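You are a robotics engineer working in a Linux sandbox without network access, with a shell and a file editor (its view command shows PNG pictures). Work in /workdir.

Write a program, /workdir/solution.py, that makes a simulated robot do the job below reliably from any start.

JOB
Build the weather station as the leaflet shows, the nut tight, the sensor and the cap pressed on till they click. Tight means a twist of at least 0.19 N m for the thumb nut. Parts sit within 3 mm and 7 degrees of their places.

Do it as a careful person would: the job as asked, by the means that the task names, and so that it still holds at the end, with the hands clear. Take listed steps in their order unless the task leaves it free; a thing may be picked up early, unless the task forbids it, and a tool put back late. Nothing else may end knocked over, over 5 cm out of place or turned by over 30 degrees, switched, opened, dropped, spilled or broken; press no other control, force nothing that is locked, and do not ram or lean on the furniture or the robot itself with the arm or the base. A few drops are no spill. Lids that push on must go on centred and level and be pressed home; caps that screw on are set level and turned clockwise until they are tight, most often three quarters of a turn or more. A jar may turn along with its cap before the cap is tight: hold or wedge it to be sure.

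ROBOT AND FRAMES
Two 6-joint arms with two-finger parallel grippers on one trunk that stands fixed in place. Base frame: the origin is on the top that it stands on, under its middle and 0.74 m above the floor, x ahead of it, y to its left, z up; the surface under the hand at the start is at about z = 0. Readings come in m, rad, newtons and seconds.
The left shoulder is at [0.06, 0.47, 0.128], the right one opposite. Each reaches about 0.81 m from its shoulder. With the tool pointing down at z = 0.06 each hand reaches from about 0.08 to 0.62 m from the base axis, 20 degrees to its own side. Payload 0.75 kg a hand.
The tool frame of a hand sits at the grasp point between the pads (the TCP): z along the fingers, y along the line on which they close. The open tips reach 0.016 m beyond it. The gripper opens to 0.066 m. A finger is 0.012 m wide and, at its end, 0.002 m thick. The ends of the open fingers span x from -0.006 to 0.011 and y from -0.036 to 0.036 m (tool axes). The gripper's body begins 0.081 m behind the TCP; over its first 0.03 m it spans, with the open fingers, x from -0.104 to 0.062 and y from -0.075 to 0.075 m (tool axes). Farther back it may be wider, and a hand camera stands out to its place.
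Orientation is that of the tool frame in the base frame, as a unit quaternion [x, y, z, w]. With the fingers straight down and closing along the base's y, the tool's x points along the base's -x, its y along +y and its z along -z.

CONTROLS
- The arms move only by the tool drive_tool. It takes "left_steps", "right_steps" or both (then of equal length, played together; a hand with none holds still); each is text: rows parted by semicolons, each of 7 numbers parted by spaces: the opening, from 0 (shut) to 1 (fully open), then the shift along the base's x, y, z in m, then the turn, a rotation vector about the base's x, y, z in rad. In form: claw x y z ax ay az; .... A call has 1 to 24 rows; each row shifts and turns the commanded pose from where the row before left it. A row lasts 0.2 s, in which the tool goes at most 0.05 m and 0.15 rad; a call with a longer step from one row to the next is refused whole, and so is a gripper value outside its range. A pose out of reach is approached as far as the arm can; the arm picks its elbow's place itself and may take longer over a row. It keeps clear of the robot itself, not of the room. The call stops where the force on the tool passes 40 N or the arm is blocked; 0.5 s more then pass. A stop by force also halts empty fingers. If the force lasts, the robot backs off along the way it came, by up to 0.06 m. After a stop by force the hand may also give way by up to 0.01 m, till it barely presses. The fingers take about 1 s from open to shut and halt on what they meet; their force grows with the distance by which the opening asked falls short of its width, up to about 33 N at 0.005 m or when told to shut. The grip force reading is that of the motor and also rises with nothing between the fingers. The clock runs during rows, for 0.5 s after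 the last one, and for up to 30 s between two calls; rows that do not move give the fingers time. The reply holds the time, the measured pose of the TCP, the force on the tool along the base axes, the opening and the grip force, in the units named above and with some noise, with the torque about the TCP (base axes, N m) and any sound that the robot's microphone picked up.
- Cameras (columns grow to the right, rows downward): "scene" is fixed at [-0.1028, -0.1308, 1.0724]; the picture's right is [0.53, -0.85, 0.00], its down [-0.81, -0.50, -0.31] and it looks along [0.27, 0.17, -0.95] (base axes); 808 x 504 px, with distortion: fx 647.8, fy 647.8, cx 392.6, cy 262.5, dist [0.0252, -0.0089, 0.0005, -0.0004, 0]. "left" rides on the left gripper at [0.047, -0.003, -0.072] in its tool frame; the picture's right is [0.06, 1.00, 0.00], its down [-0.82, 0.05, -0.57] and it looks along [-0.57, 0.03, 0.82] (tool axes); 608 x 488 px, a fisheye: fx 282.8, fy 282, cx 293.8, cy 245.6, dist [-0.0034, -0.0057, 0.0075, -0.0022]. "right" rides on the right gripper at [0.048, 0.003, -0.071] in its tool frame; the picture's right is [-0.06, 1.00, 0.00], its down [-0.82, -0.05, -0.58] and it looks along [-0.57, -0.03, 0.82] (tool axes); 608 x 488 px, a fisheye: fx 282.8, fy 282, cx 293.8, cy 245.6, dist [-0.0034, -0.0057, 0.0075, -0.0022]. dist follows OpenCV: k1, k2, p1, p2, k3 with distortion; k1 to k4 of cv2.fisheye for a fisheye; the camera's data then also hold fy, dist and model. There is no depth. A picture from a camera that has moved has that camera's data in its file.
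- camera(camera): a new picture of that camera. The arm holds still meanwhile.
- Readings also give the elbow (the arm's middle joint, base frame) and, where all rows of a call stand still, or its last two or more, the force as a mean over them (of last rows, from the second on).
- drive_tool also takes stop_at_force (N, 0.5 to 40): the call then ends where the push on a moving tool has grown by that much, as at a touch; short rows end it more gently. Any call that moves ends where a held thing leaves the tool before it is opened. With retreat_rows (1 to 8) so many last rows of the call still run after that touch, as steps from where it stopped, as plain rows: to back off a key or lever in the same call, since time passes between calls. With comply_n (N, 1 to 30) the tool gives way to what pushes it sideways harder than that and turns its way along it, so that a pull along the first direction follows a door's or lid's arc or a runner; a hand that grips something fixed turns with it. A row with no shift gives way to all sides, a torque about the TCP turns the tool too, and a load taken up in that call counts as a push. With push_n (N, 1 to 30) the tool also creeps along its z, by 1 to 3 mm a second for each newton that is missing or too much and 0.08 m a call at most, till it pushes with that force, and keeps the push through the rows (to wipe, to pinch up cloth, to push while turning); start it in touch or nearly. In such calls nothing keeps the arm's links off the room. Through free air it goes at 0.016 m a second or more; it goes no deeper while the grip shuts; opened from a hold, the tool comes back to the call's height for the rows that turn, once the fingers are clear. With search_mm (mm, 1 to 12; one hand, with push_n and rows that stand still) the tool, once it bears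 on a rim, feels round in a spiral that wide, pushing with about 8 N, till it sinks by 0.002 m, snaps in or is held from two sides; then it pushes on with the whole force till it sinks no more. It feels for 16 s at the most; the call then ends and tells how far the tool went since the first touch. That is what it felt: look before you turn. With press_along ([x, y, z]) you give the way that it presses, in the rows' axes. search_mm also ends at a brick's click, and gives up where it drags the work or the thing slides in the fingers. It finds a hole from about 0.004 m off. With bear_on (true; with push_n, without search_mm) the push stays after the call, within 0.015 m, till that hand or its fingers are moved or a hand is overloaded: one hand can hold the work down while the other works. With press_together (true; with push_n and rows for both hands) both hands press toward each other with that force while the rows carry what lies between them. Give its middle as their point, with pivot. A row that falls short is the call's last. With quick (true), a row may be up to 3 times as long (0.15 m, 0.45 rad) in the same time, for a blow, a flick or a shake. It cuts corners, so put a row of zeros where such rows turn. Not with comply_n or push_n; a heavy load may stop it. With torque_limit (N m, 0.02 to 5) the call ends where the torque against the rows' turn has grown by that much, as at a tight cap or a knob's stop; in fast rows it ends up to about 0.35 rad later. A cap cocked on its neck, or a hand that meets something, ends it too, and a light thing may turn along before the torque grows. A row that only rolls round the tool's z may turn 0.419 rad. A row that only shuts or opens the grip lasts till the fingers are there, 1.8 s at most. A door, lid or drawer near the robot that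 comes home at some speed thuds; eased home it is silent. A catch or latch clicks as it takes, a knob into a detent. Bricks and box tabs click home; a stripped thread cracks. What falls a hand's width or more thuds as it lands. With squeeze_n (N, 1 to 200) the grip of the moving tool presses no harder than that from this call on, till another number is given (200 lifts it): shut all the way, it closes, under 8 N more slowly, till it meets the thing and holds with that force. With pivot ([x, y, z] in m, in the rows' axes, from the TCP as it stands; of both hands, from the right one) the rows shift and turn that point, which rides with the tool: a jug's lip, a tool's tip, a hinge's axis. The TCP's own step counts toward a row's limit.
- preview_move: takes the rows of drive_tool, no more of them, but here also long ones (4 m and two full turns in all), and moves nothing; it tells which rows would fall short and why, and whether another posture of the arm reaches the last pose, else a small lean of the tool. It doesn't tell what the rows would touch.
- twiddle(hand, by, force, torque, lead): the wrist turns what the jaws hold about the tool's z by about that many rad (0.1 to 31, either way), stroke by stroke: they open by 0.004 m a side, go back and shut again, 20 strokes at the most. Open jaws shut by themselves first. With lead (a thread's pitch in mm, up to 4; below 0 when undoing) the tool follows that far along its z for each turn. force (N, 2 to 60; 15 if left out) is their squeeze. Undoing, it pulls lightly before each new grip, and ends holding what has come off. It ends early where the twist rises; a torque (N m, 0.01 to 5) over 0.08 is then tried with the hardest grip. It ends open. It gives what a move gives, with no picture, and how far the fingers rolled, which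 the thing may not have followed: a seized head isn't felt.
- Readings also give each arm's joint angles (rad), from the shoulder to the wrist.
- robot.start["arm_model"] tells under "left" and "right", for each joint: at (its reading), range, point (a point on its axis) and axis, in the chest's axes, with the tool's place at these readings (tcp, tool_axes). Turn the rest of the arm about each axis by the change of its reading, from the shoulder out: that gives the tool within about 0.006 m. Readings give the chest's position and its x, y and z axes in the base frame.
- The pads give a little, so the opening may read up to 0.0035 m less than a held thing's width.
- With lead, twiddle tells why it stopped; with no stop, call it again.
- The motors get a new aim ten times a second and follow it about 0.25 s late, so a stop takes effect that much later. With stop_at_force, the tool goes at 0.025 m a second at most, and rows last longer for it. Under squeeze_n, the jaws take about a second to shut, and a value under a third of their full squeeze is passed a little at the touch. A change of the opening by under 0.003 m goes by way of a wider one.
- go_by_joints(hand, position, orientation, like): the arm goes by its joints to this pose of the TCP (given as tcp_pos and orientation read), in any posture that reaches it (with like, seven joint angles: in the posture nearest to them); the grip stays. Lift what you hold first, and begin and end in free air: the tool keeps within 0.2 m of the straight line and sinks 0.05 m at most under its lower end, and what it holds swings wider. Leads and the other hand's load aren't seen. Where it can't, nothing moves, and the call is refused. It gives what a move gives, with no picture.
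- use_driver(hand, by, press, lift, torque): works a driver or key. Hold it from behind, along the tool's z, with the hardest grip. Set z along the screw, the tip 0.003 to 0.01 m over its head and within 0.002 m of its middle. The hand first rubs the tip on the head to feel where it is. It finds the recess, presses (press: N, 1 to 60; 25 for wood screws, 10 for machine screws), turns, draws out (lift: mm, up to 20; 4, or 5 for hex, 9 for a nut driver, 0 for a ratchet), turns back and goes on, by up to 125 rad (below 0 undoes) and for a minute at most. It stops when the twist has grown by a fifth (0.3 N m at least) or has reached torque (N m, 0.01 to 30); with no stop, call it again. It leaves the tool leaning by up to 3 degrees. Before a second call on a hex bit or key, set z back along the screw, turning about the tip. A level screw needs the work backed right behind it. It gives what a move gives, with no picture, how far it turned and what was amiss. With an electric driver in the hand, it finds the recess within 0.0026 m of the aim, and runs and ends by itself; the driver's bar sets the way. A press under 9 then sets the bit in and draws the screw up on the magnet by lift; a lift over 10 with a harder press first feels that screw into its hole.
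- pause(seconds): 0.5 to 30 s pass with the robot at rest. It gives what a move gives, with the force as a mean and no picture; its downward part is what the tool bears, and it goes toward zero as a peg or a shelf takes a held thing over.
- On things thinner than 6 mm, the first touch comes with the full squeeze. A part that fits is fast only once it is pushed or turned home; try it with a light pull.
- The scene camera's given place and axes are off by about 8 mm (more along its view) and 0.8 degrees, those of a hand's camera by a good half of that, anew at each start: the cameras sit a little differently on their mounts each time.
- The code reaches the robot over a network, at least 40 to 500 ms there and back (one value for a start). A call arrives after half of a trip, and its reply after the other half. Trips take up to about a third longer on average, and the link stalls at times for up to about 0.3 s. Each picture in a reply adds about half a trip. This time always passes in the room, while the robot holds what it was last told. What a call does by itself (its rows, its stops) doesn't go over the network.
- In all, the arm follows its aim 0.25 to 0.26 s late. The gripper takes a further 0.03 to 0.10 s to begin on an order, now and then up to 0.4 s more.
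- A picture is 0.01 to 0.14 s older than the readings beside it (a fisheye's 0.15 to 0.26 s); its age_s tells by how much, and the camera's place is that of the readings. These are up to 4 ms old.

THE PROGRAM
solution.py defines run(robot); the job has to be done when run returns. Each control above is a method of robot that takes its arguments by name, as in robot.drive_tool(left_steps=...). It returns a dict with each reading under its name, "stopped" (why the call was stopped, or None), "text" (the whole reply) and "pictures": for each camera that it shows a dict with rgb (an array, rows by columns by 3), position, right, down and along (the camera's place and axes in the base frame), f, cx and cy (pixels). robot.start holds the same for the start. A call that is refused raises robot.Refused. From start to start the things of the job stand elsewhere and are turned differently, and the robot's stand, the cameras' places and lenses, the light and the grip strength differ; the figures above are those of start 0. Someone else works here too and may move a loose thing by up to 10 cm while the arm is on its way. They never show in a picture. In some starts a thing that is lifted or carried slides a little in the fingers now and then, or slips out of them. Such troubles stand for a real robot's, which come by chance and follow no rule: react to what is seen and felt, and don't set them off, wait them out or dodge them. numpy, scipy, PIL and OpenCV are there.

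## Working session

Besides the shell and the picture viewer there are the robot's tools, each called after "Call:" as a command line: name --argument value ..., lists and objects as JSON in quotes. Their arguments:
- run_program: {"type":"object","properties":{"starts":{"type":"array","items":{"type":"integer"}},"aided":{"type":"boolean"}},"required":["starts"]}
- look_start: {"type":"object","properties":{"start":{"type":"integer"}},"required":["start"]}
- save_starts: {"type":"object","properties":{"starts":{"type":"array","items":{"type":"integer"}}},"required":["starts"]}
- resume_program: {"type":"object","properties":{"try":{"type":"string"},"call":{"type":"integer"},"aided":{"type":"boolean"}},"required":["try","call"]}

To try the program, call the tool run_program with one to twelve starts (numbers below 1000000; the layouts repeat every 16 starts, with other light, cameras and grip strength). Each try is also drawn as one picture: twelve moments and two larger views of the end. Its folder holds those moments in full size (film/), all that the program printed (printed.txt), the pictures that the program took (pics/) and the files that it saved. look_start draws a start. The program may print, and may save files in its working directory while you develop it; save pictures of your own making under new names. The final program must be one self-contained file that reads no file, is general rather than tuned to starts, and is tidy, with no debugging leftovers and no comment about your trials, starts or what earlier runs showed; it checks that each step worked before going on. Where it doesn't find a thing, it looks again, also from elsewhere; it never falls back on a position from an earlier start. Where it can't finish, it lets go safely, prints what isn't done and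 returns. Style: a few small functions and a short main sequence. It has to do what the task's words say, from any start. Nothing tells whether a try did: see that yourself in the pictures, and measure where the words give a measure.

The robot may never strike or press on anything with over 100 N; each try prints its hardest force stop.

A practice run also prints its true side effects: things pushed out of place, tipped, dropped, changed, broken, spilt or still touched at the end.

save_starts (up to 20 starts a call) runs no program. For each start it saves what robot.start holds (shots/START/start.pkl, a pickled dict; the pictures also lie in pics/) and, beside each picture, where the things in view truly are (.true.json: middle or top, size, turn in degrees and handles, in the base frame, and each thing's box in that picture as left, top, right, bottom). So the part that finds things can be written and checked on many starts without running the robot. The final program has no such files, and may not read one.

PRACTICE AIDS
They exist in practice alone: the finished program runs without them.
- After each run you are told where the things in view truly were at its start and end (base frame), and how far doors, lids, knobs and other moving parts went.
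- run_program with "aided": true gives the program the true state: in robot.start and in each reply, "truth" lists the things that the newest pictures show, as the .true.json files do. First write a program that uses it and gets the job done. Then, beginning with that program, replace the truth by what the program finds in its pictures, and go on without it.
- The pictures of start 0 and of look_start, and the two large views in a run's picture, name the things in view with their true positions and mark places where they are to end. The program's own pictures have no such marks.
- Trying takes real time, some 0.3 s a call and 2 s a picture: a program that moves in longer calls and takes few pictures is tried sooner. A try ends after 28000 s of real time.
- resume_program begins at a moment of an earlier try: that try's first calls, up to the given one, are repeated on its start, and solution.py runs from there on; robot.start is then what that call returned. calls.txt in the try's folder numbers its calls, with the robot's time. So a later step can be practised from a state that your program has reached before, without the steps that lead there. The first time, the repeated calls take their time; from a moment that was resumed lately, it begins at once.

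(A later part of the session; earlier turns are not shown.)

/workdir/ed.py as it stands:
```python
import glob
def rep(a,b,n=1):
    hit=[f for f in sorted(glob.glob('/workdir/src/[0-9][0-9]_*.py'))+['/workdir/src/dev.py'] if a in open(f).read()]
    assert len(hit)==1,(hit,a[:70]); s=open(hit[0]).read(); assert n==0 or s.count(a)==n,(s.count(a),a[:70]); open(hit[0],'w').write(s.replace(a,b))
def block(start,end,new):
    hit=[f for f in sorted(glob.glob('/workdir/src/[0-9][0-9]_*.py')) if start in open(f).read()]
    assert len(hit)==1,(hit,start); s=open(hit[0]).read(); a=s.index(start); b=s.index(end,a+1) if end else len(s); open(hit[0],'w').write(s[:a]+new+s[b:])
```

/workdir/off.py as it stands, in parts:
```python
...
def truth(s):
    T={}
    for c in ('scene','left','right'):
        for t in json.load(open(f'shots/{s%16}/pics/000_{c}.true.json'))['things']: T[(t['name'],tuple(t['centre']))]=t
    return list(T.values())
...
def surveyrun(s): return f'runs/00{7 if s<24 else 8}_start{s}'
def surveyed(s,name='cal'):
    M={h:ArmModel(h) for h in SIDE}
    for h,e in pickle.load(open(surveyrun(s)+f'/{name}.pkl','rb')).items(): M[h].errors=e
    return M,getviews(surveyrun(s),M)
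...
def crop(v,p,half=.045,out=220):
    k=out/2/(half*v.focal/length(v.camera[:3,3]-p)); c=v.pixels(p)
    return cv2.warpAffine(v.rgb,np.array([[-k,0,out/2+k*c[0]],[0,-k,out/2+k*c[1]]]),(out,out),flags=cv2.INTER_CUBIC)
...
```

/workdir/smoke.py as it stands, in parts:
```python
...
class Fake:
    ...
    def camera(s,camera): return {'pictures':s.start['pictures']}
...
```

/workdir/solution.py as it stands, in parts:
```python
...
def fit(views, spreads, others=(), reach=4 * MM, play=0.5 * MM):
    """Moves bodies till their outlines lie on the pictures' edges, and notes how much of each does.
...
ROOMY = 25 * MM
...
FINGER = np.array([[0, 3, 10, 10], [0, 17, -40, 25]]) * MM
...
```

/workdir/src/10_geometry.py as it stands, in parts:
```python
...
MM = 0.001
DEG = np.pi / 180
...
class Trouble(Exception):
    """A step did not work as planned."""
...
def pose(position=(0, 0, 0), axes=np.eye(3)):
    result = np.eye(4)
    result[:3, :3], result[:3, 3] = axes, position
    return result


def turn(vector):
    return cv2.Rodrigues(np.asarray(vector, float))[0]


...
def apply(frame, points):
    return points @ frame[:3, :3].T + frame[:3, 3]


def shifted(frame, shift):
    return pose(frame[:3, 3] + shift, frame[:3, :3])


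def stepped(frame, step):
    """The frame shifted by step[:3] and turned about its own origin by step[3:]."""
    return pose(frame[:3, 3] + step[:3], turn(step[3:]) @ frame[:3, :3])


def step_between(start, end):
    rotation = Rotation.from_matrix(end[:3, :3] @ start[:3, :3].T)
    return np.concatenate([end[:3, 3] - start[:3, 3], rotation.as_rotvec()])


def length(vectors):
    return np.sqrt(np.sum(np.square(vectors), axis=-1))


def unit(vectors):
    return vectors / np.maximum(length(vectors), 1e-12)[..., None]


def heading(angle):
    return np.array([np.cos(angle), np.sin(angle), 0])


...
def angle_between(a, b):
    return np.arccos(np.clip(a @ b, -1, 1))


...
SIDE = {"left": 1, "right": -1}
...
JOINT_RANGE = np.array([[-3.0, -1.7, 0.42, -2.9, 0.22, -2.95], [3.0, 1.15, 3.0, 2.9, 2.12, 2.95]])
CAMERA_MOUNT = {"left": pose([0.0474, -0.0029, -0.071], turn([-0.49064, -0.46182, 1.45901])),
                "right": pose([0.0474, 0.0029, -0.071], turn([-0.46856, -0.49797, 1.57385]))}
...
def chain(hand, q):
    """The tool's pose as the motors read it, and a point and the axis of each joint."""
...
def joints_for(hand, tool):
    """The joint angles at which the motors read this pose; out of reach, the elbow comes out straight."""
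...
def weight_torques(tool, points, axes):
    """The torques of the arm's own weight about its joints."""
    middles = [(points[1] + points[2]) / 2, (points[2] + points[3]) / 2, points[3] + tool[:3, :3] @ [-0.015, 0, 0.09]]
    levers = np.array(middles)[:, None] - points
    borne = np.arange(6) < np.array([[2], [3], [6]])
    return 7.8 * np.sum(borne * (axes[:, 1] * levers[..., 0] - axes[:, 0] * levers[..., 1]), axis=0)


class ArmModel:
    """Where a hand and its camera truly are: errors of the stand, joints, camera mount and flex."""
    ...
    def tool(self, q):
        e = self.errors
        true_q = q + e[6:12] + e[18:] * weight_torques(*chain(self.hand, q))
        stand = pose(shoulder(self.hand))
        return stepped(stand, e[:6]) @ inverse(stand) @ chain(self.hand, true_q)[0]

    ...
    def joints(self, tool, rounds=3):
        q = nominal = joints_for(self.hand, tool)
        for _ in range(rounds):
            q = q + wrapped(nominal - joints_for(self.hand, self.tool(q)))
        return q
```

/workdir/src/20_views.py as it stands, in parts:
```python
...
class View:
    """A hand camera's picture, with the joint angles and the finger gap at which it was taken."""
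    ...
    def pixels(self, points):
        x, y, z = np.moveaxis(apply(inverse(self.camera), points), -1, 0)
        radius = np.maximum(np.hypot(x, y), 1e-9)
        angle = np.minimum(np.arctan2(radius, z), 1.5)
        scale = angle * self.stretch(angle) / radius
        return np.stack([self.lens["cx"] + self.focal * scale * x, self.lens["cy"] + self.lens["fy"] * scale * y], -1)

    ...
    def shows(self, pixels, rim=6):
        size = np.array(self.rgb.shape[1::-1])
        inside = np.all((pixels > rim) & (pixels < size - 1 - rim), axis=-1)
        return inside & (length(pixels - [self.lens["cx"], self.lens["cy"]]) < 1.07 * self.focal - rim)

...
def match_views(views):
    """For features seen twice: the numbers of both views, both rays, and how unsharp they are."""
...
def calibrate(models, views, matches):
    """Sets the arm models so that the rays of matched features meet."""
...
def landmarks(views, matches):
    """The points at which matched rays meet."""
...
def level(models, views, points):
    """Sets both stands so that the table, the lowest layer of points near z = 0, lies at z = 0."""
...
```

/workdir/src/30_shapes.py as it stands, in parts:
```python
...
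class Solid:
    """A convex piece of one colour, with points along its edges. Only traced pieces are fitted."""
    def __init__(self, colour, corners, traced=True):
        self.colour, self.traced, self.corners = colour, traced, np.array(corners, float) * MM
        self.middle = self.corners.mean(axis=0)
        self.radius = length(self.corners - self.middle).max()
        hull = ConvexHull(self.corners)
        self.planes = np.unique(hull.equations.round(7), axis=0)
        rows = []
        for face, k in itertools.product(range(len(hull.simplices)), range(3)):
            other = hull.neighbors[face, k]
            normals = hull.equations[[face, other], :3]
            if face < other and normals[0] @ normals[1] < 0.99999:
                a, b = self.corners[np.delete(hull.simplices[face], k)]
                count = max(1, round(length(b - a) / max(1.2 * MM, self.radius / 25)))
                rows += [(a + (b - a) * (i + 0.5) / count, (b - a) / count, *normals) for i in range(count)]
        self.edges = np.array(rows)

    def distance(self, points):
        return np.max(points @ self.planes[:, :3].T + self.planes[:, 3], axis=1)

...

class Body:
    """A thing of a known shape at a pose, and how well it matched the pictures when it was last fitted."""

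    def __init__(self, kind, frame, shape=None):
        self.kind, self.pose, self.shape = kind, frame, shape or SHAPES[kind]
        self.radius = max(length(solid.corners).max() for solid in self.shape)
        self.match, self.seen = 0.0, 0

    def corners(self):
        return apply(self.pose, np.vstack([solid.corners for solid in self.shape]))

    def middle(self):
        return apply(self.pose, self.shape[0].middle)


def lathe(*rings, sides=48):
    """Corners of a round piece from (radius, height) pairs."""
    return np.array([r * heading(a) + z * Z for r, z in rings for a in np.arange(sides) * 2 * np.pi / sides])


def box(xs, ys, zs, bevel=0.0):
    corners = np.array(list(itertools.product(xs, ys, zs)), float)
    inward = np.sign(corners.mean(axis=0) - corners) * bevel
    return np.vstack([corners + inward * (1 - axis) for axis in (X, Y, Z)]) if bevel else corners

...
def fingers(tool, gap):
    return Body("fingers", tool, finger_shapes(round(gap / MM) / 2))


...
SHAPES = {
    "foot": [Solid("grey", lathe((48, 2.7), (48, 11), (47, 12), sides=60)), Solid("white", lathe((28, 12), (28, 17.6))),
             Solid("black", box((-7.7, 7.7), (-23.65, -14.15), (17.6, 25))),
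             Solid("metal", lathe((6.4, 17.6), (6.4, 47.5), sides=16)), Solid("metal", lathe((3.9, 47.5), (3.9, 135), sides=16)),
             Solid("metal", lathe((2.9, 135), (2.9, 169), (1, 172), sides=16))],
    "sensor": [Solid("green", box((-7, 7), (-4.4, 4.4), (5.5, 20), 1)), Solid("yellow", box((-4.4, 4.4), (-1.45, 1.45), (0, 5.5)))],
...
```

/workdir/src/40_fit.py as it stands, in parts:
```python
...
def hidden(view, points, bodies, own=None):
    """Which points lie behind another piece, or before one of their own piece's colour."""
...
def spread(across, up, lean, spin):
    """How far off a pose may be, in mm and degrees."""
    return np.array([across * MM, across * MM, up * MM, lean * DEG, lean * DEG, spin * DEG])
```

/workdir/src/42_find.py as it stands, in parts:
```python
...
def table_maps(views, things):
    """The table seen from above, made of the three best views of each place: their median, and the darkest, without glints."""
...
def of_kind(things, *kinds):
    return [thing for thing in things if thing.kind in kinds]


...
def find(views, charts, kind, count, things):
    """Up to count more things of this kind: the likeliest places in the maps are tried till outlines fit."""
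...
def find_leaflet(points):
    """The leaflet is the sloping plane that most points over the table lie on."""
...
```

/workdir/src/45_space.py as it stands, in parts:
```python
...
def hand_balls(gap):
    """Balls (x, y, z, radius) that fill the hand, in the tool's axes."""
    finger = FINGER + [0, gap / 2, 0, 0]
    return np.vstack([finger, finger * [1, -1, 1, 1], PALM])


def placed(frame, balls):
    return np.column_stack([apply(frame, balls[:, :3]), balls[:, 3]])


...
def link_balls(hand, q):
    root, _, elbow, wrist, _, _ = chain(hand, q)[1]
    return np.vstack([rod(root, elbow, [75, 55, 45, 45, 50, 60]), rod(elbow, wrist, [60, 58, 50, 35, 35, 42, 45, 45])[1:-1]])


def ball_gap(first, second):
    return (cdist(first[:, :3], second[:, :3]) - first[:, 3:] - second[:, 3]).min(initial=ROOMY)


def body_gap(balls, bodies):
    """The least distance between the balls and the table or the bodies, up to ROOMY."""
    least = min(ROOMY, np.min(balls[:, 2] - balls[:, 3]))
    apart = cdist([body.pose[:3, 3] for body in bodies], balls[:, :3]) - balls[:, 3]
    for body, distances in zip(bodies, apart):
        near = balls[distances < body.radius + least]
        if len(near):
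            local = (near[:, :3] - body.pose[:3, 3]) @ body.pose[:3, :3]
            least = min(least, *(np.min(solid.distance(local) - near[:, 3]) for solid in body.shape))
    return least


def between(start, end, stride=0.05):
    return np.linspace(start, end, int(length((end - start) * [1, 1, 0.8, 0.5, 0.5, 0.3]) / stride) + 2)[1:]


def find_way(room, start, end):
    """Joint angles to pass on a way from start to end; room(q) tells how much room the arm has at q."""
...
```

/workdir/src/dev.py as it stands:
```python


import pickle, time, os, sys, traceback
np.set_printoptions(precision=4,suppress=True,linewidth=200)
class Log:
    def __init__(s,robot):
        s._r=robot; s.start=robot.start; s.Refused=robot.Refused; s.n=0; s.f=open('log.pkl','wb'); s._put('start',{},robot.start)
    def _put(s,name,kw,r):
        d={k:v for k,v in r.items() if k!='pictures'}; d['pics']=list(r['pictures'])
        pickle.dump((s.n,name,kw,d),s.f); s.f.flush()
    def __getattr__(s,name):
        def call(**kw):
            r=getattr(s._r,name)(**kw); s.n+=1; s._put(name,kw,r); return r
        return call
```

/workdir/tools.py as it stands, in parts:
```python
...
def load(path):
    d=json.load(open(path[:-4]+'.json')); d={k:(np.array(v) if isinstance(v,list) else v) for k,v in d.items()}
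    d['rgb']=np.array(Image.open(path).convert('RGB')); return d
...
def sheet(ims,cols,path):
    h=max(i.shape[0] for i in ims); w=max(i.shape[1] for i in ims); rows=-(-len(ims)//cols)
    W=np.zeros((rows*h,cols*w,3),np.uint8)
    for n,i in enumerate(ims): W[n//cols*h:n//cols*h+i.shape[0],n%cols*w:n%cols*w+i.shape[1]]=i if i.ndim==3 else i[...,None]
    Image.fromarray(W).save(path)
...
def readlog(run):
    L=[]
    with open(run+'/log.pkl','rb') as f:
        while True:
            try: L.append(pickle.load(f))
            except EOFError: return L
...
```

```bash
cd /workdir && export OMP_NUM_THREADS=1 && cat > t3.py <<'E'
exec(open('off.py').read())
ims=[]
for s in (17,21,26,29):
    M,W=surveyed(s); th=[Body(k,p) for k,p in pickle.load(open(surveyrun(s)+'/things.pkl','rb'))]; b=of_kind(th,'sensor')[0]
    V=[v for v in W[:30] if v.shows(v.pixels(b.middle()),20) and not hidden(v,b.middle()[None],v.hands)[0]]
    side=lambda v: unit(v.camera[:3,3]-b.middle())@b.pose[:3,1]/length(v.camera[:3,3]-b.middle())
    V.sort(key=side)
    ims+=[crop(v,b.middle(),.02,200) for v in V[:3]+V[-3:]]
sheet(ims,6,'v/a.png')
M,W=surveyed(27); T=[t for t in truth(27) if t['name']=='mast foot'][0]
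for v in W[:30]:
    b=Body('foot',pose(np.array(T['centre'])*[1,1,0])); fit([v],{b:spread(8,3,.5,1)},reach=.012); print(v.n,v.model.hand,v.tool[:3,3].round(2),'%.2f %d'%(b.match,b.seen),end=' | ')
E
python t3.py
```

```text
4 left [0.31 0.29 0.25] 0.07 304 | 6 left [0.31 0.43 0.22] 0.00 0 | 8 left [0.31 0.42 0.13] 0.03 148 | 10 left [0.22 0.3  0.22] 0.01 161 | 12 left [0.07 0.21 0.22] 0.00 0 | 14 left [-0.03  0.19  0.24] 0.07 435 | 16 left [0.1  0.2  0.24] 0.14 254 | 18 left [0.19 0.14 0.25] 0.09 594 | 20 left [0.27 0.04 0.24] 0.14 68 | 22 left [0.33 0.18 0.26] 0.05 571 | 24 left [0.3  0.13 0.29] 0.11 227 | 26 left [0.29 0.15 0.3 ] 0.11 85 | 28 left [0.28 0.14 0.25] 0.08 630 | 30 left [0.3  0.23 0.24] 0.00 0 | 32 left [0.22 0.28 0.15] 0.11 563 | 34 right [ 0.31 -0.31  0.25] 0.18 33 | 36 right [ 0.3  -0.45  0.22] 0.00 0 | 38 right [ 0.29 -0.42  0.12] 0.00 0 | 40 right [ 0.23 -0.31  0.22] 0.01 36 | 42 right [ 0.08 -0.21  0.23] 0.00 0 | 44 right [-0.01 -0.2   0.23] 0.14 465 | 46 right [ 0.1  -0.21  0.24] 0.05 124 | 48 right [ 0.2  -0.15  0.24] 0.09 598 | 50 right [ 0.28 -0.05  0.24] 0.15 367 | 52 right [ 0.34 -0.19  0.26] 0.08 493 | 54 right [ 0.29 -0.14  0.29] 0.07 52 | 56 right [ 0.29 -0.15  0.28] 0.37 47 | 58 right [ 0.28 -0.15  0.24] 0.12 575 | 60 right [ 0.31 -0.24  0.24] 0.00 0 | 62 right [ 0.22 -0.29  0.15] 0.17 420 | 
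```

View /workdir/v/a.png

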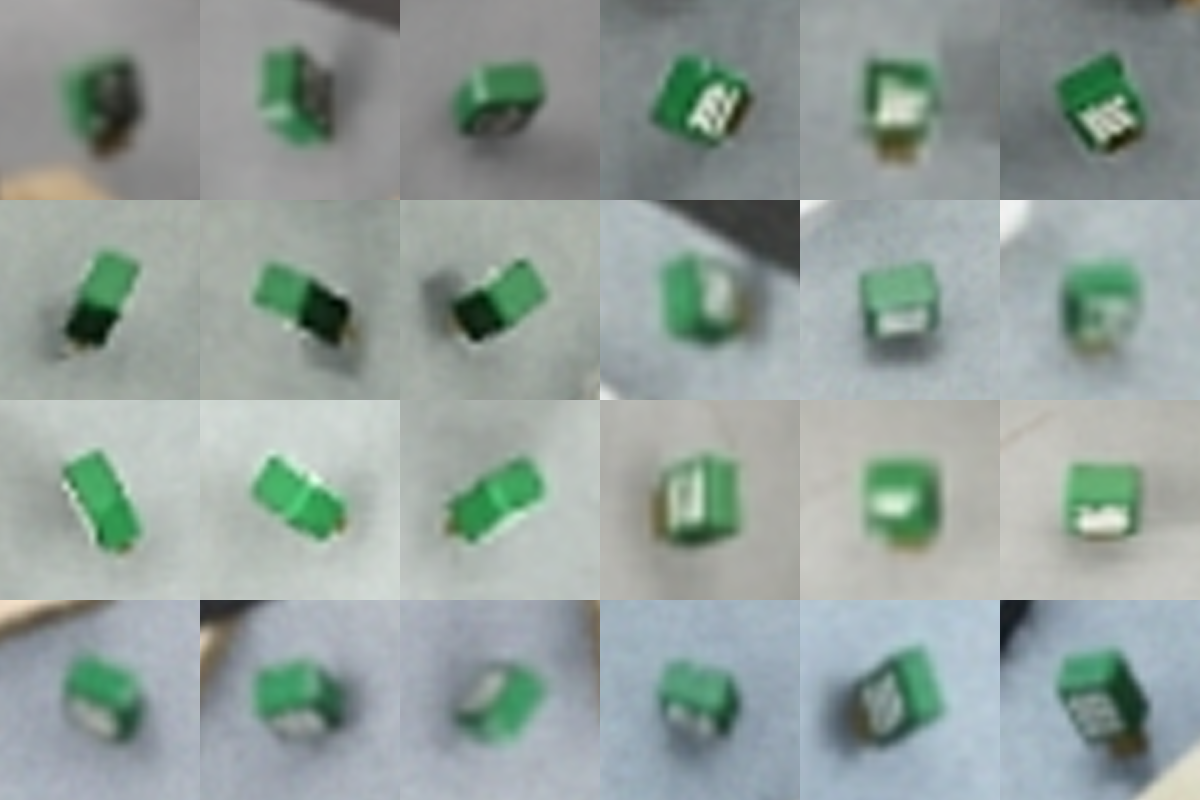

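```bash
cd /workdir && python - <<'E'
from ed import *
block('class Body:','def lathe','''class Body:
    """A thing of a known shape at a pose, and how well it matched the pictures when it was last fitted."""

    def __init__(self, kind, frame, shape=None):
        self.kind, self.pose, self.shape = kind, frame, shape or SHAPES[kind]
        self.radius = max(length(solid.corners).max() for solid in self.shape)
        self.match, self.seen = 0.0, 0

    def corners(self):
        return apply(self.pose, np.vstack([solid.corners for solid in self.shape]))

    def middle(self):
        return apply(self.pose, self.shape[0].middle)

    def balls(self):
        return np.array([[*solid.middle, solid.radius] for solid in self.shape])

    def take_on(self, part, seat):
        """Makes the part, at this pose in the body's own axes, a piece of the body."""
        added = [Solid(solid.colour, apply(seat, solid.corners) / MM, solid.traced) for solid in part.shape]
        self.__init__(self.kind, self.pose, self.shape + added)


''')
block('def body_gap','def between','''def body_gaps(balls, bodies):
    """The distance of each ball from the table and the bodies, up to ROOMY."""
    gaps = np.minimum(ROOMY, balls[:, 2] - balls[:, 3])
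    apart = cdist([body.pose[:3, 3] for body in bodies], balls[:, :3]) - balls[:, 3]
    for body, distances in zip(bodies, apart):
        near = distances < body.radius + ROOMY
        if near.any():
            local = (balls[near, :3] - body.pose[:3, 3]) @ body.pose[:3, :3]
            least = np.min([solid.distance(local) for solid in body.shape if solid.bulky], axis=0)
            gaps[near] = np.minimum(gaps[near], least - balls[near, 3])
    return gaps


''')
rep('''        self.planes = np.unique(hull.equations.round(7), axis=0)
''','''        self.planes, self.bulky = np.unique(hull.equations.round(7), axis=0), hull.volume > 0.1 * MM * hull.area
''')
E
cat > src/50_arm.py <<'E'


# ---------------------------------------------------------------- driving an arm

OPEN = 66 * MM
STILL = np.zeros(6)


def pointing(yaw, tilt=0.0, roll=0.0):
    """The axes of a tool that points down, then leans by tilt toward the heading yaw."""
    return turn(yaw * Z) @ turn((np.pi - tilt) * Y) @ turn(roll * Z)


class Arm:
    """One arm. Its joints trail their command, so moves allow for the friction that the motors read."""
    SOFTNESS = np.array([4, 6.0, 4.6, 16, 8, 10]) * 1e-3
    FRICTION = np.array([0.3, 1.3, 1.4, 0.11, 0.3, 0.07])

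    def __init__(self, robot, hand, things):
        self.robot, self.hand, self.things = robot, hand, things
        self.model = ArmModel(hand)
        self.other = self.held = self.grip = None
        self.opening = OPEN
        self.note(robot.start)

    def note(self, reply):
        read = pose(reply[f"{self.hand}_tcp_pos"], Rotation.from_quat(reply[f"{self.hand}_orientation"]).as_matrix())
        self.q, self.gap = joints_for(self.hand, read), reply[f"{self.hand}_finger_gap"]
        self.tool, self.force = self.model.tool(self.q), np.array(reply[f"{self.hand}_wrist_force"])
        _, points, axes = chain(self.hand, self.q)
        self.lead = -self.SOFTNESS * (np.cross(axes, points[3] - points) @ self.force + axes @ reply[f"{self.hand}_ft_torque"])
        if self.held:
            self.held.pose = self.tool @ self.grip

    def call(self, control, **arguments):
        reply = getattr(self.robot, control)(**arguments)
        self.note(reply)
        self.other.note(reply)
        return reply

    def drive(self, steps, **options):
        rows = [" ".join(f"{value:.5f}" for value in (self.opening / OPEN, *step)) for step in steps]
        for first in range(0, len(rows), 24):
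            reply = self.call("drive_tool", **{f"{self.hand}_steps": ";".join(rows[first:first + 24])}, **options)
            if reply["stopped"] and not options:
                raise Trouble(f"the {self.hand} arm was stopped: {reply['stopped']}")
        return reply

    def open_to(self, opening):
        self.opening = min(opening, OPEN)
        self.drive([STILL, STILL])

    def follow(self, way, pace=45 * MM, **options):
        """Passes these joint angles, aiming as far beyond them as the friction asks."""
        leads = self.SOFTNESS * self.FRICTION * np.tanh(np.diff([self.q, *way], axis=0) / 0.003)
        aims, steps = [self.q + self.lead, *(way + leads)], []
        for start, end in zip(aims, aims[1:]):
            for count in itertools.count(2):
                tools = [chain(self.hand, q)[0] for q in np.linspace(start, end, count)]
                part = np.array([step_between(a, b) for a, b in zip(tools, tools[1:])])
                if length(part[:, :3]).max() < pace and length(part[:, 3:]).max() < 3 * pace:
                    steps += list(part)
                    break
        return self.drive(steps + [STILL], **options)

    def slide(self, *tools, pace=10 * MM, **options):
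        """Goes to these poses in straight lines."""
        way = []
        for start, end in zip((self.tool, *tools), tools):
            step = step_between(start, end)
            shares = np.linspace(0, 1, int(length(step[:3]) / (1.6 * pace)) + 2)[1:]
            way += [self.model.joints(stepped(start, share * step)) for share in shares]
        if abs(np.diff([self.q, *way], axis=0)).max() > 0.8:
            raise Trouble(f"the {self.hand} arm cannot follow a straight line there")
        return self.follow(way, pace, **options)

    def nudge(self, shift):
        """A small shift: each joint that has to turn is first wound up against its friction."""
        change = self.model.joints(shifted(self.tool, shift)) - self.q
        wind = np.maximum(0.6 * self.SOFTNESS * self.FRICTION - np.sign(change) * self.lead, 0) * np.tanh(change / 0.002)
        self.drive([step_between(chain(self.hand, self.q)[0], chain(self.hand, self.q + change + wind)[0]), STILL])

    def settle(self, tool, point, across, up):
        """Nudges the tool till this point of it is as near to where the pose puts it as asked."""
        for _ in range(6):
            miss = apply(tool, point) - apply(self.tool, point)
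            say("settle", miss / MM, step_between(self.tool, tool)[3:] / DEG)  #dev
            if length(miss[:2]) < across and abs(miss[2]) < up or length(miss) > 10 * MM:
                break
            self.nudge(miss * [1, 1, abs(miss[2]) > 0.7 * up])

    def balls(self, q=None, gap=None):
        """The balls that fill the hand with what it holds, and those of the links."""
        q = self.q if q is None else q
        balls = hand_balls(self.gap if gap is None else gap)
        if self.held:
            balls = np.vstack([balls, placed(self.grip, self.held.balls())])
        return placed(self.model.tool(q), balls), link_balls(self.hand, q)

    def room(self, q, others=np.zeros((0, 4))):
        """How far the arm is at these joint angles from the things, itself and the other balls."""
        hand, links = self.balls(q)
        whole = np.vstack([hand, links[3:]])
        return min(body_gaps(whole, [thing for thing in self.things if thing is not self.held]).min(),
                   ball_gap(hand, links[:8]), ball_gap(whole, others))

    def strain(self, tool, gap, bodies):
        """How awkward a pose is among these bodies: 0 with room all round, infinite if it cannot be taken."""
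        if slack(joints_for(self.hand, tool)) < -0.2:
            return np.inf
        q = self.model.joints(tool, 2)
        if slack(q) < 0:
            return np.inf
        hand, links = placed(tool, hand_balls(gap)), link_balls(self.hand, q)
        whole = np.vstack([hand, links[3:]])
        gaps, far = body_gaps(whole, bodies), np.minimum(abs((whole[:, :3] - tool[:3, 3]) @ tool[:3, 2] - 13 * MM), 0.1)
        if np.any(gaps < 0.06 * far - 1.5 * MM) or ball_gap(hand, links[:8]) < 5 * MM:
            return np.inf
        return np.sum(np.maximum(1 - gaps / (3 * MM + 0.2 * far), 0) ** 2) + 2 * max(1 - slack(q) / 0.35, 0) ** 2

    def way_to(self, q, others):
        return find_way(lambda at: self.room(at, others), self.q, q)

    def travel(self, tool):
        """Goes to this pose by a free way; the other arm steps aside if it has to."""
        q = self.model.joints(tool)
        others = np.vstack(self.other.balls())
        way = self.way_to(q, others) if ball_gap(np.vstack(self.balls(q)), others) > 10 * MM else None
        if way is None and not self.other.held:
            self.other.withdraw()
            way = self.way_to(q, np.vstack(self.other.balls()))
        if way is None or slack(q) < -0.1:
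            raise Trouble(f"the {self.hand} arm finds no free way")
        self.follow(way)

    def withdraw(self):
        """Goes back to the arm's own side."""
        way = self.way_to(self.model.joints(survey_pose(self.hand, *REST)), np.vstack(self.other.balls()))
        if way is None:
            raise Trouble(f"the {self.hand} arm finds no way back")
        self.follow(way)

    def sweep(self, tools):
        """The balls that fill the arm at these poses."""
        return np.vstack([balls for tool in tools for balls in self.balls(self.model.joints(tool), OPEN)])

    def claim(self, tools):
        """Has the other arm keep clear of these poses."""
        if ball_gap(self.sweep(tools), np.vstack(self.other.balls())) < 15 * MM:
            self.other.withdraw()

    def look(self):
        picture = self.robot.camera(camera=self.hand)["pictures"][self.hand]
        view = View(picture, self.model, self.q, self.gap)
        view.hands.append(fingers(self.other.tool, self.other.gap))
        view.n = self.robot.n  #dev
        return view


def slack(q):
    """How far the joints are from the ends of their ranges."""
    return min((q - JOINT_RANGE[0]).min(), (JOINT_RANGE[1] - q).min())
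E
cat > src/55_look.py <<'E'


# ---------------------------------------------------------------- looking

# Poses of the left tool: x, y, z, then yaw, tilt and roll in degrees. The right tool takes their mirror images.
REST = (0.27, 0.38, 0.24, 10, 0, 0)
SURVEY = [(0.30, 0.30, 0.25, 0, 0, 0), (0.30, 0.44, 0.22, -15, -10, 0), (0.30, 0.42, 0.13, 55, 35, 0),
          (0.22, 0.31, 0.22, 135, -15, 0), (0.07, 0.22, 0.23, 120, -20, 0), (-0.02, 0.20, 0.24, 130, 5, 0),
          (0.10, 0.21, 0.24, 20, 10, 0), (0.19, 0.15, 0.25, 60, -25, 0), (0.27, 0.05, 0.25, 20, 25, 0),
          (0.33, 0.19, 0.26, 10, -22, 0), (0.30, 0.14, 0.29, 35, 70, 75), (0.29, 0.15, 0.29, 75, 65, -70),
          (0.27, 0.15, 0.25, 115, 20, 0), (0.30, 0.24, 0.24, -50, 15, 0), (0.22, 0.29, 0.15, 20, 30, 0)]


def survey_pose(hand, x, y, z, yaw, tilt, roll):
    return pose([x, y * SIDE[hand], z], pointing(-SIDE[hand] * yaw * DEG, tilt * DEG, SIDE[hand] * roll * DEG))


def look_all_round(arms):
    views = []
    for arm in sorted(arms, key=lambda arm: -abs(arm.tool[1, 3])):
        arm.withdraw()
    for arm in arms:
        for row in SURVEY:
            if arm.room(arm.model.joints(survey_pose(arm.hand, *row))) > 10 * MM:
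                arm.travel(survey_pose(arm.hand, *row))
                views.append(arm.look())
    return views


def survey(arms):
    """Calibrates the arms and finds all that is on the table."""
    things, models = arms[0].things, [arm.model for arm in arms]
    things.append(Body("unseen", pose()))
    views = look_all_round(arms)
    matches = match_views(views)
    if calibrate(models, views, matches) > 0.002:
        raise Trouble("the cameras could not be calibrated")
    level(models, views, landmarks(views, matches))
    things[-1] = find_leaflet(landmarks(views, matches))
    things += find(views, table_maps(views, things), "board", 1, things)
    charts = table_maps(views, things)
    for kind in PARTS:
        things += find(views, charts, kind, PARTS[kind], things)
    for arm in arms:
        arm.tool = arm.model.tool(arm.q)


def viewpoint(point, azimuth, elevation, distance, squint):
    """The tool's pose whose camera sees the point from this direction, by squint off the line of the fingers."""
    axes = pointing(azimuth + np.pi, np.pi / 2 - elevation - squint)
    eye = point + distance * (np.cos(elevation) * heading(azimuth) + np.sin(elevation) * Z)
    return pose(eye - axes @ CAMERA_MOUNT["left"][:3, 3], axes)


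def eye_of(tool):
    return apply(tool, CAMERA_MOUNT["left"][:3, 3])


def in_sight(eye, points, balls, bodies):
    """The share of the points that neither the balls nor the bodies hide from the eye."""
    lines = points[:, None] + unit(eye - points)[:, None] * np.arange(5, 130, 4)[:, None] * MM
    probes = np.column_stack([lines.reshape(-1, 3), np.zeros(lines[..., 0].size)])
    gaps = np.minimum((cdist(probes[:, :3], balls[:, :3]) - balls[:, 3]).min(axis=1), body_gaps(probes, bodies))
    return np.mean(gaps.reshape(len(points), -1).min(axis=1) > 0)


def watch(worker, points, tools, elevation):
    """Takes the idle arm to where it sees the points across the worker's own view, clear of the worker's coming poses."""
    arm, middle = worker.other, points.mean(axis=0)
    sweep, hand = worker.sweep([worker.tool, *tools]), placed(tools[0], hand_balls(worker.gap))
    bodies = [thing for thing in arm.things if thing is not worker.held]
    own = unit(eye_of(tools[0]) - middle)

    def flaw(tool):
        line = eye_of(tool) - middle
        return (2 * (unit(line) @ own) ** 2 + 2 * (np.arcsin(unit(line)[2]) - elevation) ** 2 + 6 * abs(length(line) - 0.14)
                + 0.25 * (tool is not arm.tool) + 9 * (angle_between(-unit(line), (tool @ CAMERA_MOUNT[arm.hand])[:3, 2]) > 0.6))

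    choices = [viewpoint(middle, azimuth * DEG, elevation + rise * DEG, distance, squint * DEG) for azimuth in range(0, 360, 15)
               for rise in (-10, 0, 15) for distance in (0.14, 0.17, 0.21, 0.27) for squint in (5, 25, 45)]
    best, least = None, np.inf
    for tool in sorted([arm.tool] + choices, key=flaw):
        if flaw(tool) < least and slack(joints_for(arm.hand, tool)) > 0.05 and arm.room(arm.model.joints(tool, 2), sweep) > 18 * MM:
            blocked = 1 - in_sight(eye_of(tool), points, np.vstack([hand, placed(tool, hand_balls(arm.gap)[:2 * len(FINGER)])]), bodies)
            best, least = min((best, least), (tool, flaw(tool) + 3 * blocked), key=lambda choice: choice[1])
    say("watch", least, best is arm.tool)  #dev
    if best is None:
        raise Trouble("there is no place to watch from")
    if best is not arm.tool:
        arm.travel(best)
E
```

```text
(no output)
```

```bash
cd /workdir && export OMP_NUM_THREADS=1 && cat > t4.py <<'E'
exec(open('off.py').read())
for s in range(24,32):
    L=readlog(surveyrun(s))
    for h in SIDE:
        class R: start=L[0][3]
        a=Arm(R,h,[]); rows=[]; k=0
        for n,name,kw,r in L[1:63]:
            if name=='drive_tool':
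                q0=a.q.copy(); a.note(r)
                if h+'_steps' in kw and n>2:
                    q=joints_for(h,survey_pose(h,*SURVEY[k])); k+=1
                    if k>1: rows.append([np.tanh((q-q0)/.01),weight_torques(*chain(h,a.q)),a.lead*1000,(q-a.q)*1000])
        D=np.array(rows); out=''
        for j in range(6):
            A=np.c_[D[:,0,j],D[:,1,j]]; c=np.linalg.lstsq(np.vstack([A,.01*np.eye(2)]),np.r_[D[:,2,j],0,0],rcond=None)[0]
            cmd=D[:,2,j]-D[:,3,j]-D[:,0,j]*(Arm.SOFTNESS*Arm.FRICTION)[j]*1000
            out+='| f%.1f g%.1f r%.1f c%.1f e%.1f'%(c[0],c[1]*D[:,1,j].mean(),np.std(D[:,2,j]-A@c),np.sqrt(np.mean(cmd**2)),np.sqrt(np.mean(D[:,3,j]**2)))
        print(s,h[0],out)
print(Arm.SOFTNESS*Arm.FRICTION*1000)
E
python t4.py
```

```text
24 l | f0.6 g0.0 r0.5 c14.1 e13.9| f8.0 g-1.7 r2.4 c9.0 e10.9| f6.7 g-0.5 r1.0 c11.4 e10.8| f1.7 g0.0 r0.5 c28.4 e28.7| f1.5 g-0.2 r0.5 c14.6 e14.4| f0.0 g0.0 r0.4 c34.7 e34.1
24 r | f0.5 g0.0 r0.6 c15.1 e14.7| f9.3 g-1.8 r3.2 c11.9 e12.7| f6.3 g-1.0 r1.3 c13.4 e13.0| f1.1 g-0.0 r1.3 c25.5 e24.7| f1.7 g-0.1 r0.5 c17.1 e17.6| f0.1 g0.0 r0.5 c33.2 e33.3
25 l | f0.6 g0.0 r0.4 c10.9 e10.7| f8.3 g-1.2 r2.8 c10.4 e11.6| f5.1 g-0.5 r1.4 c11.6 e11.6| f1.4 g0.0 r0.5 c25.9 e25.8| f1.6 g-0.2 r0.7 c16.1 e15.9| f0.1 g0.0 r0.3 c32.3 e32.0
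25 r | f0.2 g0.0 r0.4 c10.4 e10.0| f8.9 g-2.0 r2.9 c10.5 e12.8| f6.3 g-0.6 r1.1 c12.7 e12.0| f1.6 g-0.0 r0.3 c23.0 e23.0| f2.0 g-0.2 r0.6 c17.5 e17.5| f0.2 g-0.0 r0.3 c26.0 e25.6
26 l | f0.4 g0.0 r1.1 c9.2 e9.1| f8.7 g-1.8 r2.4 c10.8 e12.2| f5.2 g-0.4 r1.8 c13.5 e12.9| f1.7 g0.0 r0.3 c24.9 e24.9| f1.1 g-0.3 r0.9 c17.1 e16.9| f0.2 g0.0 r0.3 c31.0 e30.6
26 r | f0.2 g0.0 r0.6 c13.7 e13.6| f9.6 g-0.9 r2.5 c12.3 e13.0| f4.9 g-0.2 r0.8 c14.0 e13.8| f1.6 g-0.0 r0.8 c32.1 e32.3| f1.6 g-0.0 r0.8 c18.6 e18.9| f0.1 g-0.0 r0.5 c37.5 e37.1
27 l | f0.3 g0.0 r0.8 c9.5 e9.3| f8.1 g-2.3 r3.3 c10.6 e12.9| f5.6 g-0.4 r1.3 c14.4 e13.3| f1.7 g-0.0 r0.9 c30.3 e30.6| f2.3 g-0.2 r0.9 c15.6 e15.7| f0.1 g0.0 r0.4 c35.8 e35.2
27 r | f0.4 g0.0 r0.5 c11.2 e11.0| f9.4 g-0.5 r2.4 c13.7 e14.6| f5.4 g0.1 r0.8 c15.4 e15.6| f1.6 g-0.0 r0.5 c27.7 e27.6| f1.9 g-0.0 r0.3 c17.9 e18.3| f0.2 g-0.0 r0.4 c33.5 e33.1
28 l | f0.5 g0.0 r0.7 c8.8 e8.8| f8.5 g-1.5 r2.9 c11.6 e12.4| f6.4 g-0.6 r0.9 c14.4 e13.9| f1.7 g0.0 r0.4 c28.2 e28.5| f2.3 g-0.1 r0.3 c19.0 e18.9| f0.2 g0.0 r0.4 c30.7 e30.2
28 r | f0.3 g0.0 r0.4 c11.0 e11.0| f8.4 g-1.6 r2.9 c11.0 e13.0| f4.9 g-0.1 r1.2 c13.9 e14.0| f1.8 g-0.0 r0.4 c32.9 e33.2| f2.3 g0.0 r0.3 c16.8 e16.9| f0.3 g-0.0 r0.5 c37.8 e37.4
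29 l | f0.5 g0.0 r0.7 c13.9 e13.7| f8.6 g-1.1 r2.7 c8.9 e10.1| f5.9 g-0.5 r1.2 c12.7 e12.4| f1.5 g0.0 r0.4 c25.0 e25.0| f2.0 g0.0 r1.2 c17.4 e17.4| f0.3 g0.0 r0.3 c32.1 e31.7
29 r | f0.5 g0.0 r0.7 c13.3 e13.0| f9.1 g-1.9 r2.9 c11.9 e12.2| f6.9 g-0.6 r0.7 c14.1 e13.8| f1.5 g0.0 r0.8 c27.3 e27.0| f1.6 g-0.1 r0.6 c14.3 e14.5| f0.1 g-0.0 r0.4 c33.4 e33.3
30 l | f0.6 g0.0 r0.7 c8.1 e7.8| f9.4 g-1.6 r2.2 c9.8 e11.1| f5.8 g-0.3 r1.0 c13.5 e13.2| f1.4 g0.0 r0.3 c27.5 e27.5| f2.1 g-0.0 r0.3 c18.1 e18.1| f0.1 g0.0 r0.3 c33.0 e32.6
30 r | f0.2 g0.0 r0.9 c13.7 e13.2| f8.7 g-2.0 r1.9 c11.4 e12.4| f5.3 g-0.5 r1.0 c13.5 e13.1| f1.4 g-0.1 r0.3 c35.7 e35.7| f1.4 g-0.1 r0.9 c17.5 e17.7| f0.2 g-0.0 r0.3 c39.3 e38.9
31 l | f0.6 g0.0 r0.4 c8.5 e8.4| f9.3 g-2.1 r2.9 c11.3 e12.7| f5.0 g-0.6 r0.8 c13.1 e13.0| f2.1 g0.0 r0.4 c25.4 e25.6| f1.8 g-0.0 r0.4 c17.8 e17.9| f0.2 g0.0 r0.4 c29.1 e28.8
31 r | f0.2 g0.0 r0.6 c9.3 e8.9| f8.3 g-1.6 r2.9 c10.7 e12.0| f6.2 g-0.3 r0.8 c12.4 e12.1| f1.6 g0.0 r0.7 c27.7 e27.5| f1.9 g-0.0 r0.6 c17.0 e17.2| f0.2 g-0.0 r0.5 c34.5 e34.3
[1.2  7.8  6.44 1.76 2.4  0.7 ]
```

```bash
cd /workdir && head -15 runs/008_start25/dev.txt | cut -c1-150
```

```text
left (0.3, 0.3, 0.25, 0, 0, 0) [-0.  -0.8  0.9  0.   2.   2. ] [-0.1  4.4  4.3  1.5 -2.  -0. ] 0.02
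left (0.3, 0.44, 0.22, -15, -10, 0) [-1.1  2.6  0.5  1.2 -1.1 -2.2] [ 0.2 -9.4  5.5 -1.4  2.4  0.1] 0.03
left (0.3, 0.42, 0.13, 55, 35, 0) [ 3.  -1.7  0.5  8.8 -7.7  5.7] [ 0.7 -5.7  5.7 -1.7 -0.6 -0.3] 0.04
left (0.22, 0.31, 0.22, 135, -15, 0) [ -1.4  -1.2   0.3   0.7 -10.1   8.9] [-1.2  4.3 -6.1  2.1  2.3  0.1] 0.04
left (0.07, 0.22, 0.23, 120, -20, 0) [-2.2  0.4  1.2 -8.5 12.4  5.5] [-0.2  6.6 -6.1  0.2  2.5  0.1] 0.03
left (-0.02, 0.2, 0.24, 130, 5, 0) [-0.1 -1.5  1.4 -2.4 -2.3 -7.9] [-1.1 -8.7  4.6 -1.9 -2.4 -0.3] 0.03
left (0.1, 0.21, 0.24, 20, 10, 0) [  2.2   1.4   0.3 -14.9  11.1   2.4] [ 0.8 -6.4  5.3  1.8 -0.  -0.4] 0.04
left (0.19, 0.15, 0.25, 60, -25, 0) [ -1.   -0.6   1.9  -4.2  -6.6 -14.3] [ 0.8  8.9 -4.9 -1.2  2.4  0.1] 0.03
left (0.27, 0.05, 0.25, 20, 25, 0) [  2.6   0.8   7.  -23.   -4.   10.7] [ -0.  -15.5   0.1   2.1  -1.4   0.2] 0.03
left (0.33, 0.19, 0.26, 10, -22, 0) [ -2.5   0.4  -0.2  -4.8   4.9 -12.4] [ 0.3 10.5 -4.4 -1.4  2.6  0.4] 0.03
left (0.3, 0.14, 0.29, 35, 70, 75) [  0.5   0.   -0.9 -20.5 -12.2  18.2] [ -0.3 -11.4   6.    1.4  -2.4   0.7] 0.06
left (0.29, 0.15, 0.29, 75, 65, -70) [  0.9   0.2   0.4 -18.4 -10.4  -8.6] [ 0.2 -7.1 -5.6 -2.3 -0.5 -1.3] 0.04
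left (0.27, 0.15, 0.25, 115, 20, 0) [ -0.9  -0.2  -0.6 -10.2 -29.    5. ] [-0.4  5.3 -6.3  1.4  2.6 -0.1] 0.04
left (0.3, 0.24, 0.24, -50, 15, 0) [  0.4   1.5   1.5 -30.8 -26.7   9.6] [ -1.  -12.6   5.4   2.1   2.2  -0.5] 0.05
left (0.22, 0.29, 0.15, 20, 30, 0) [ 1.2 -2.7 -3.   5.2 -9.5 -2. ] [-0.4 -5.9  4.5  1.4 -2.5  0.5] 0.03
```

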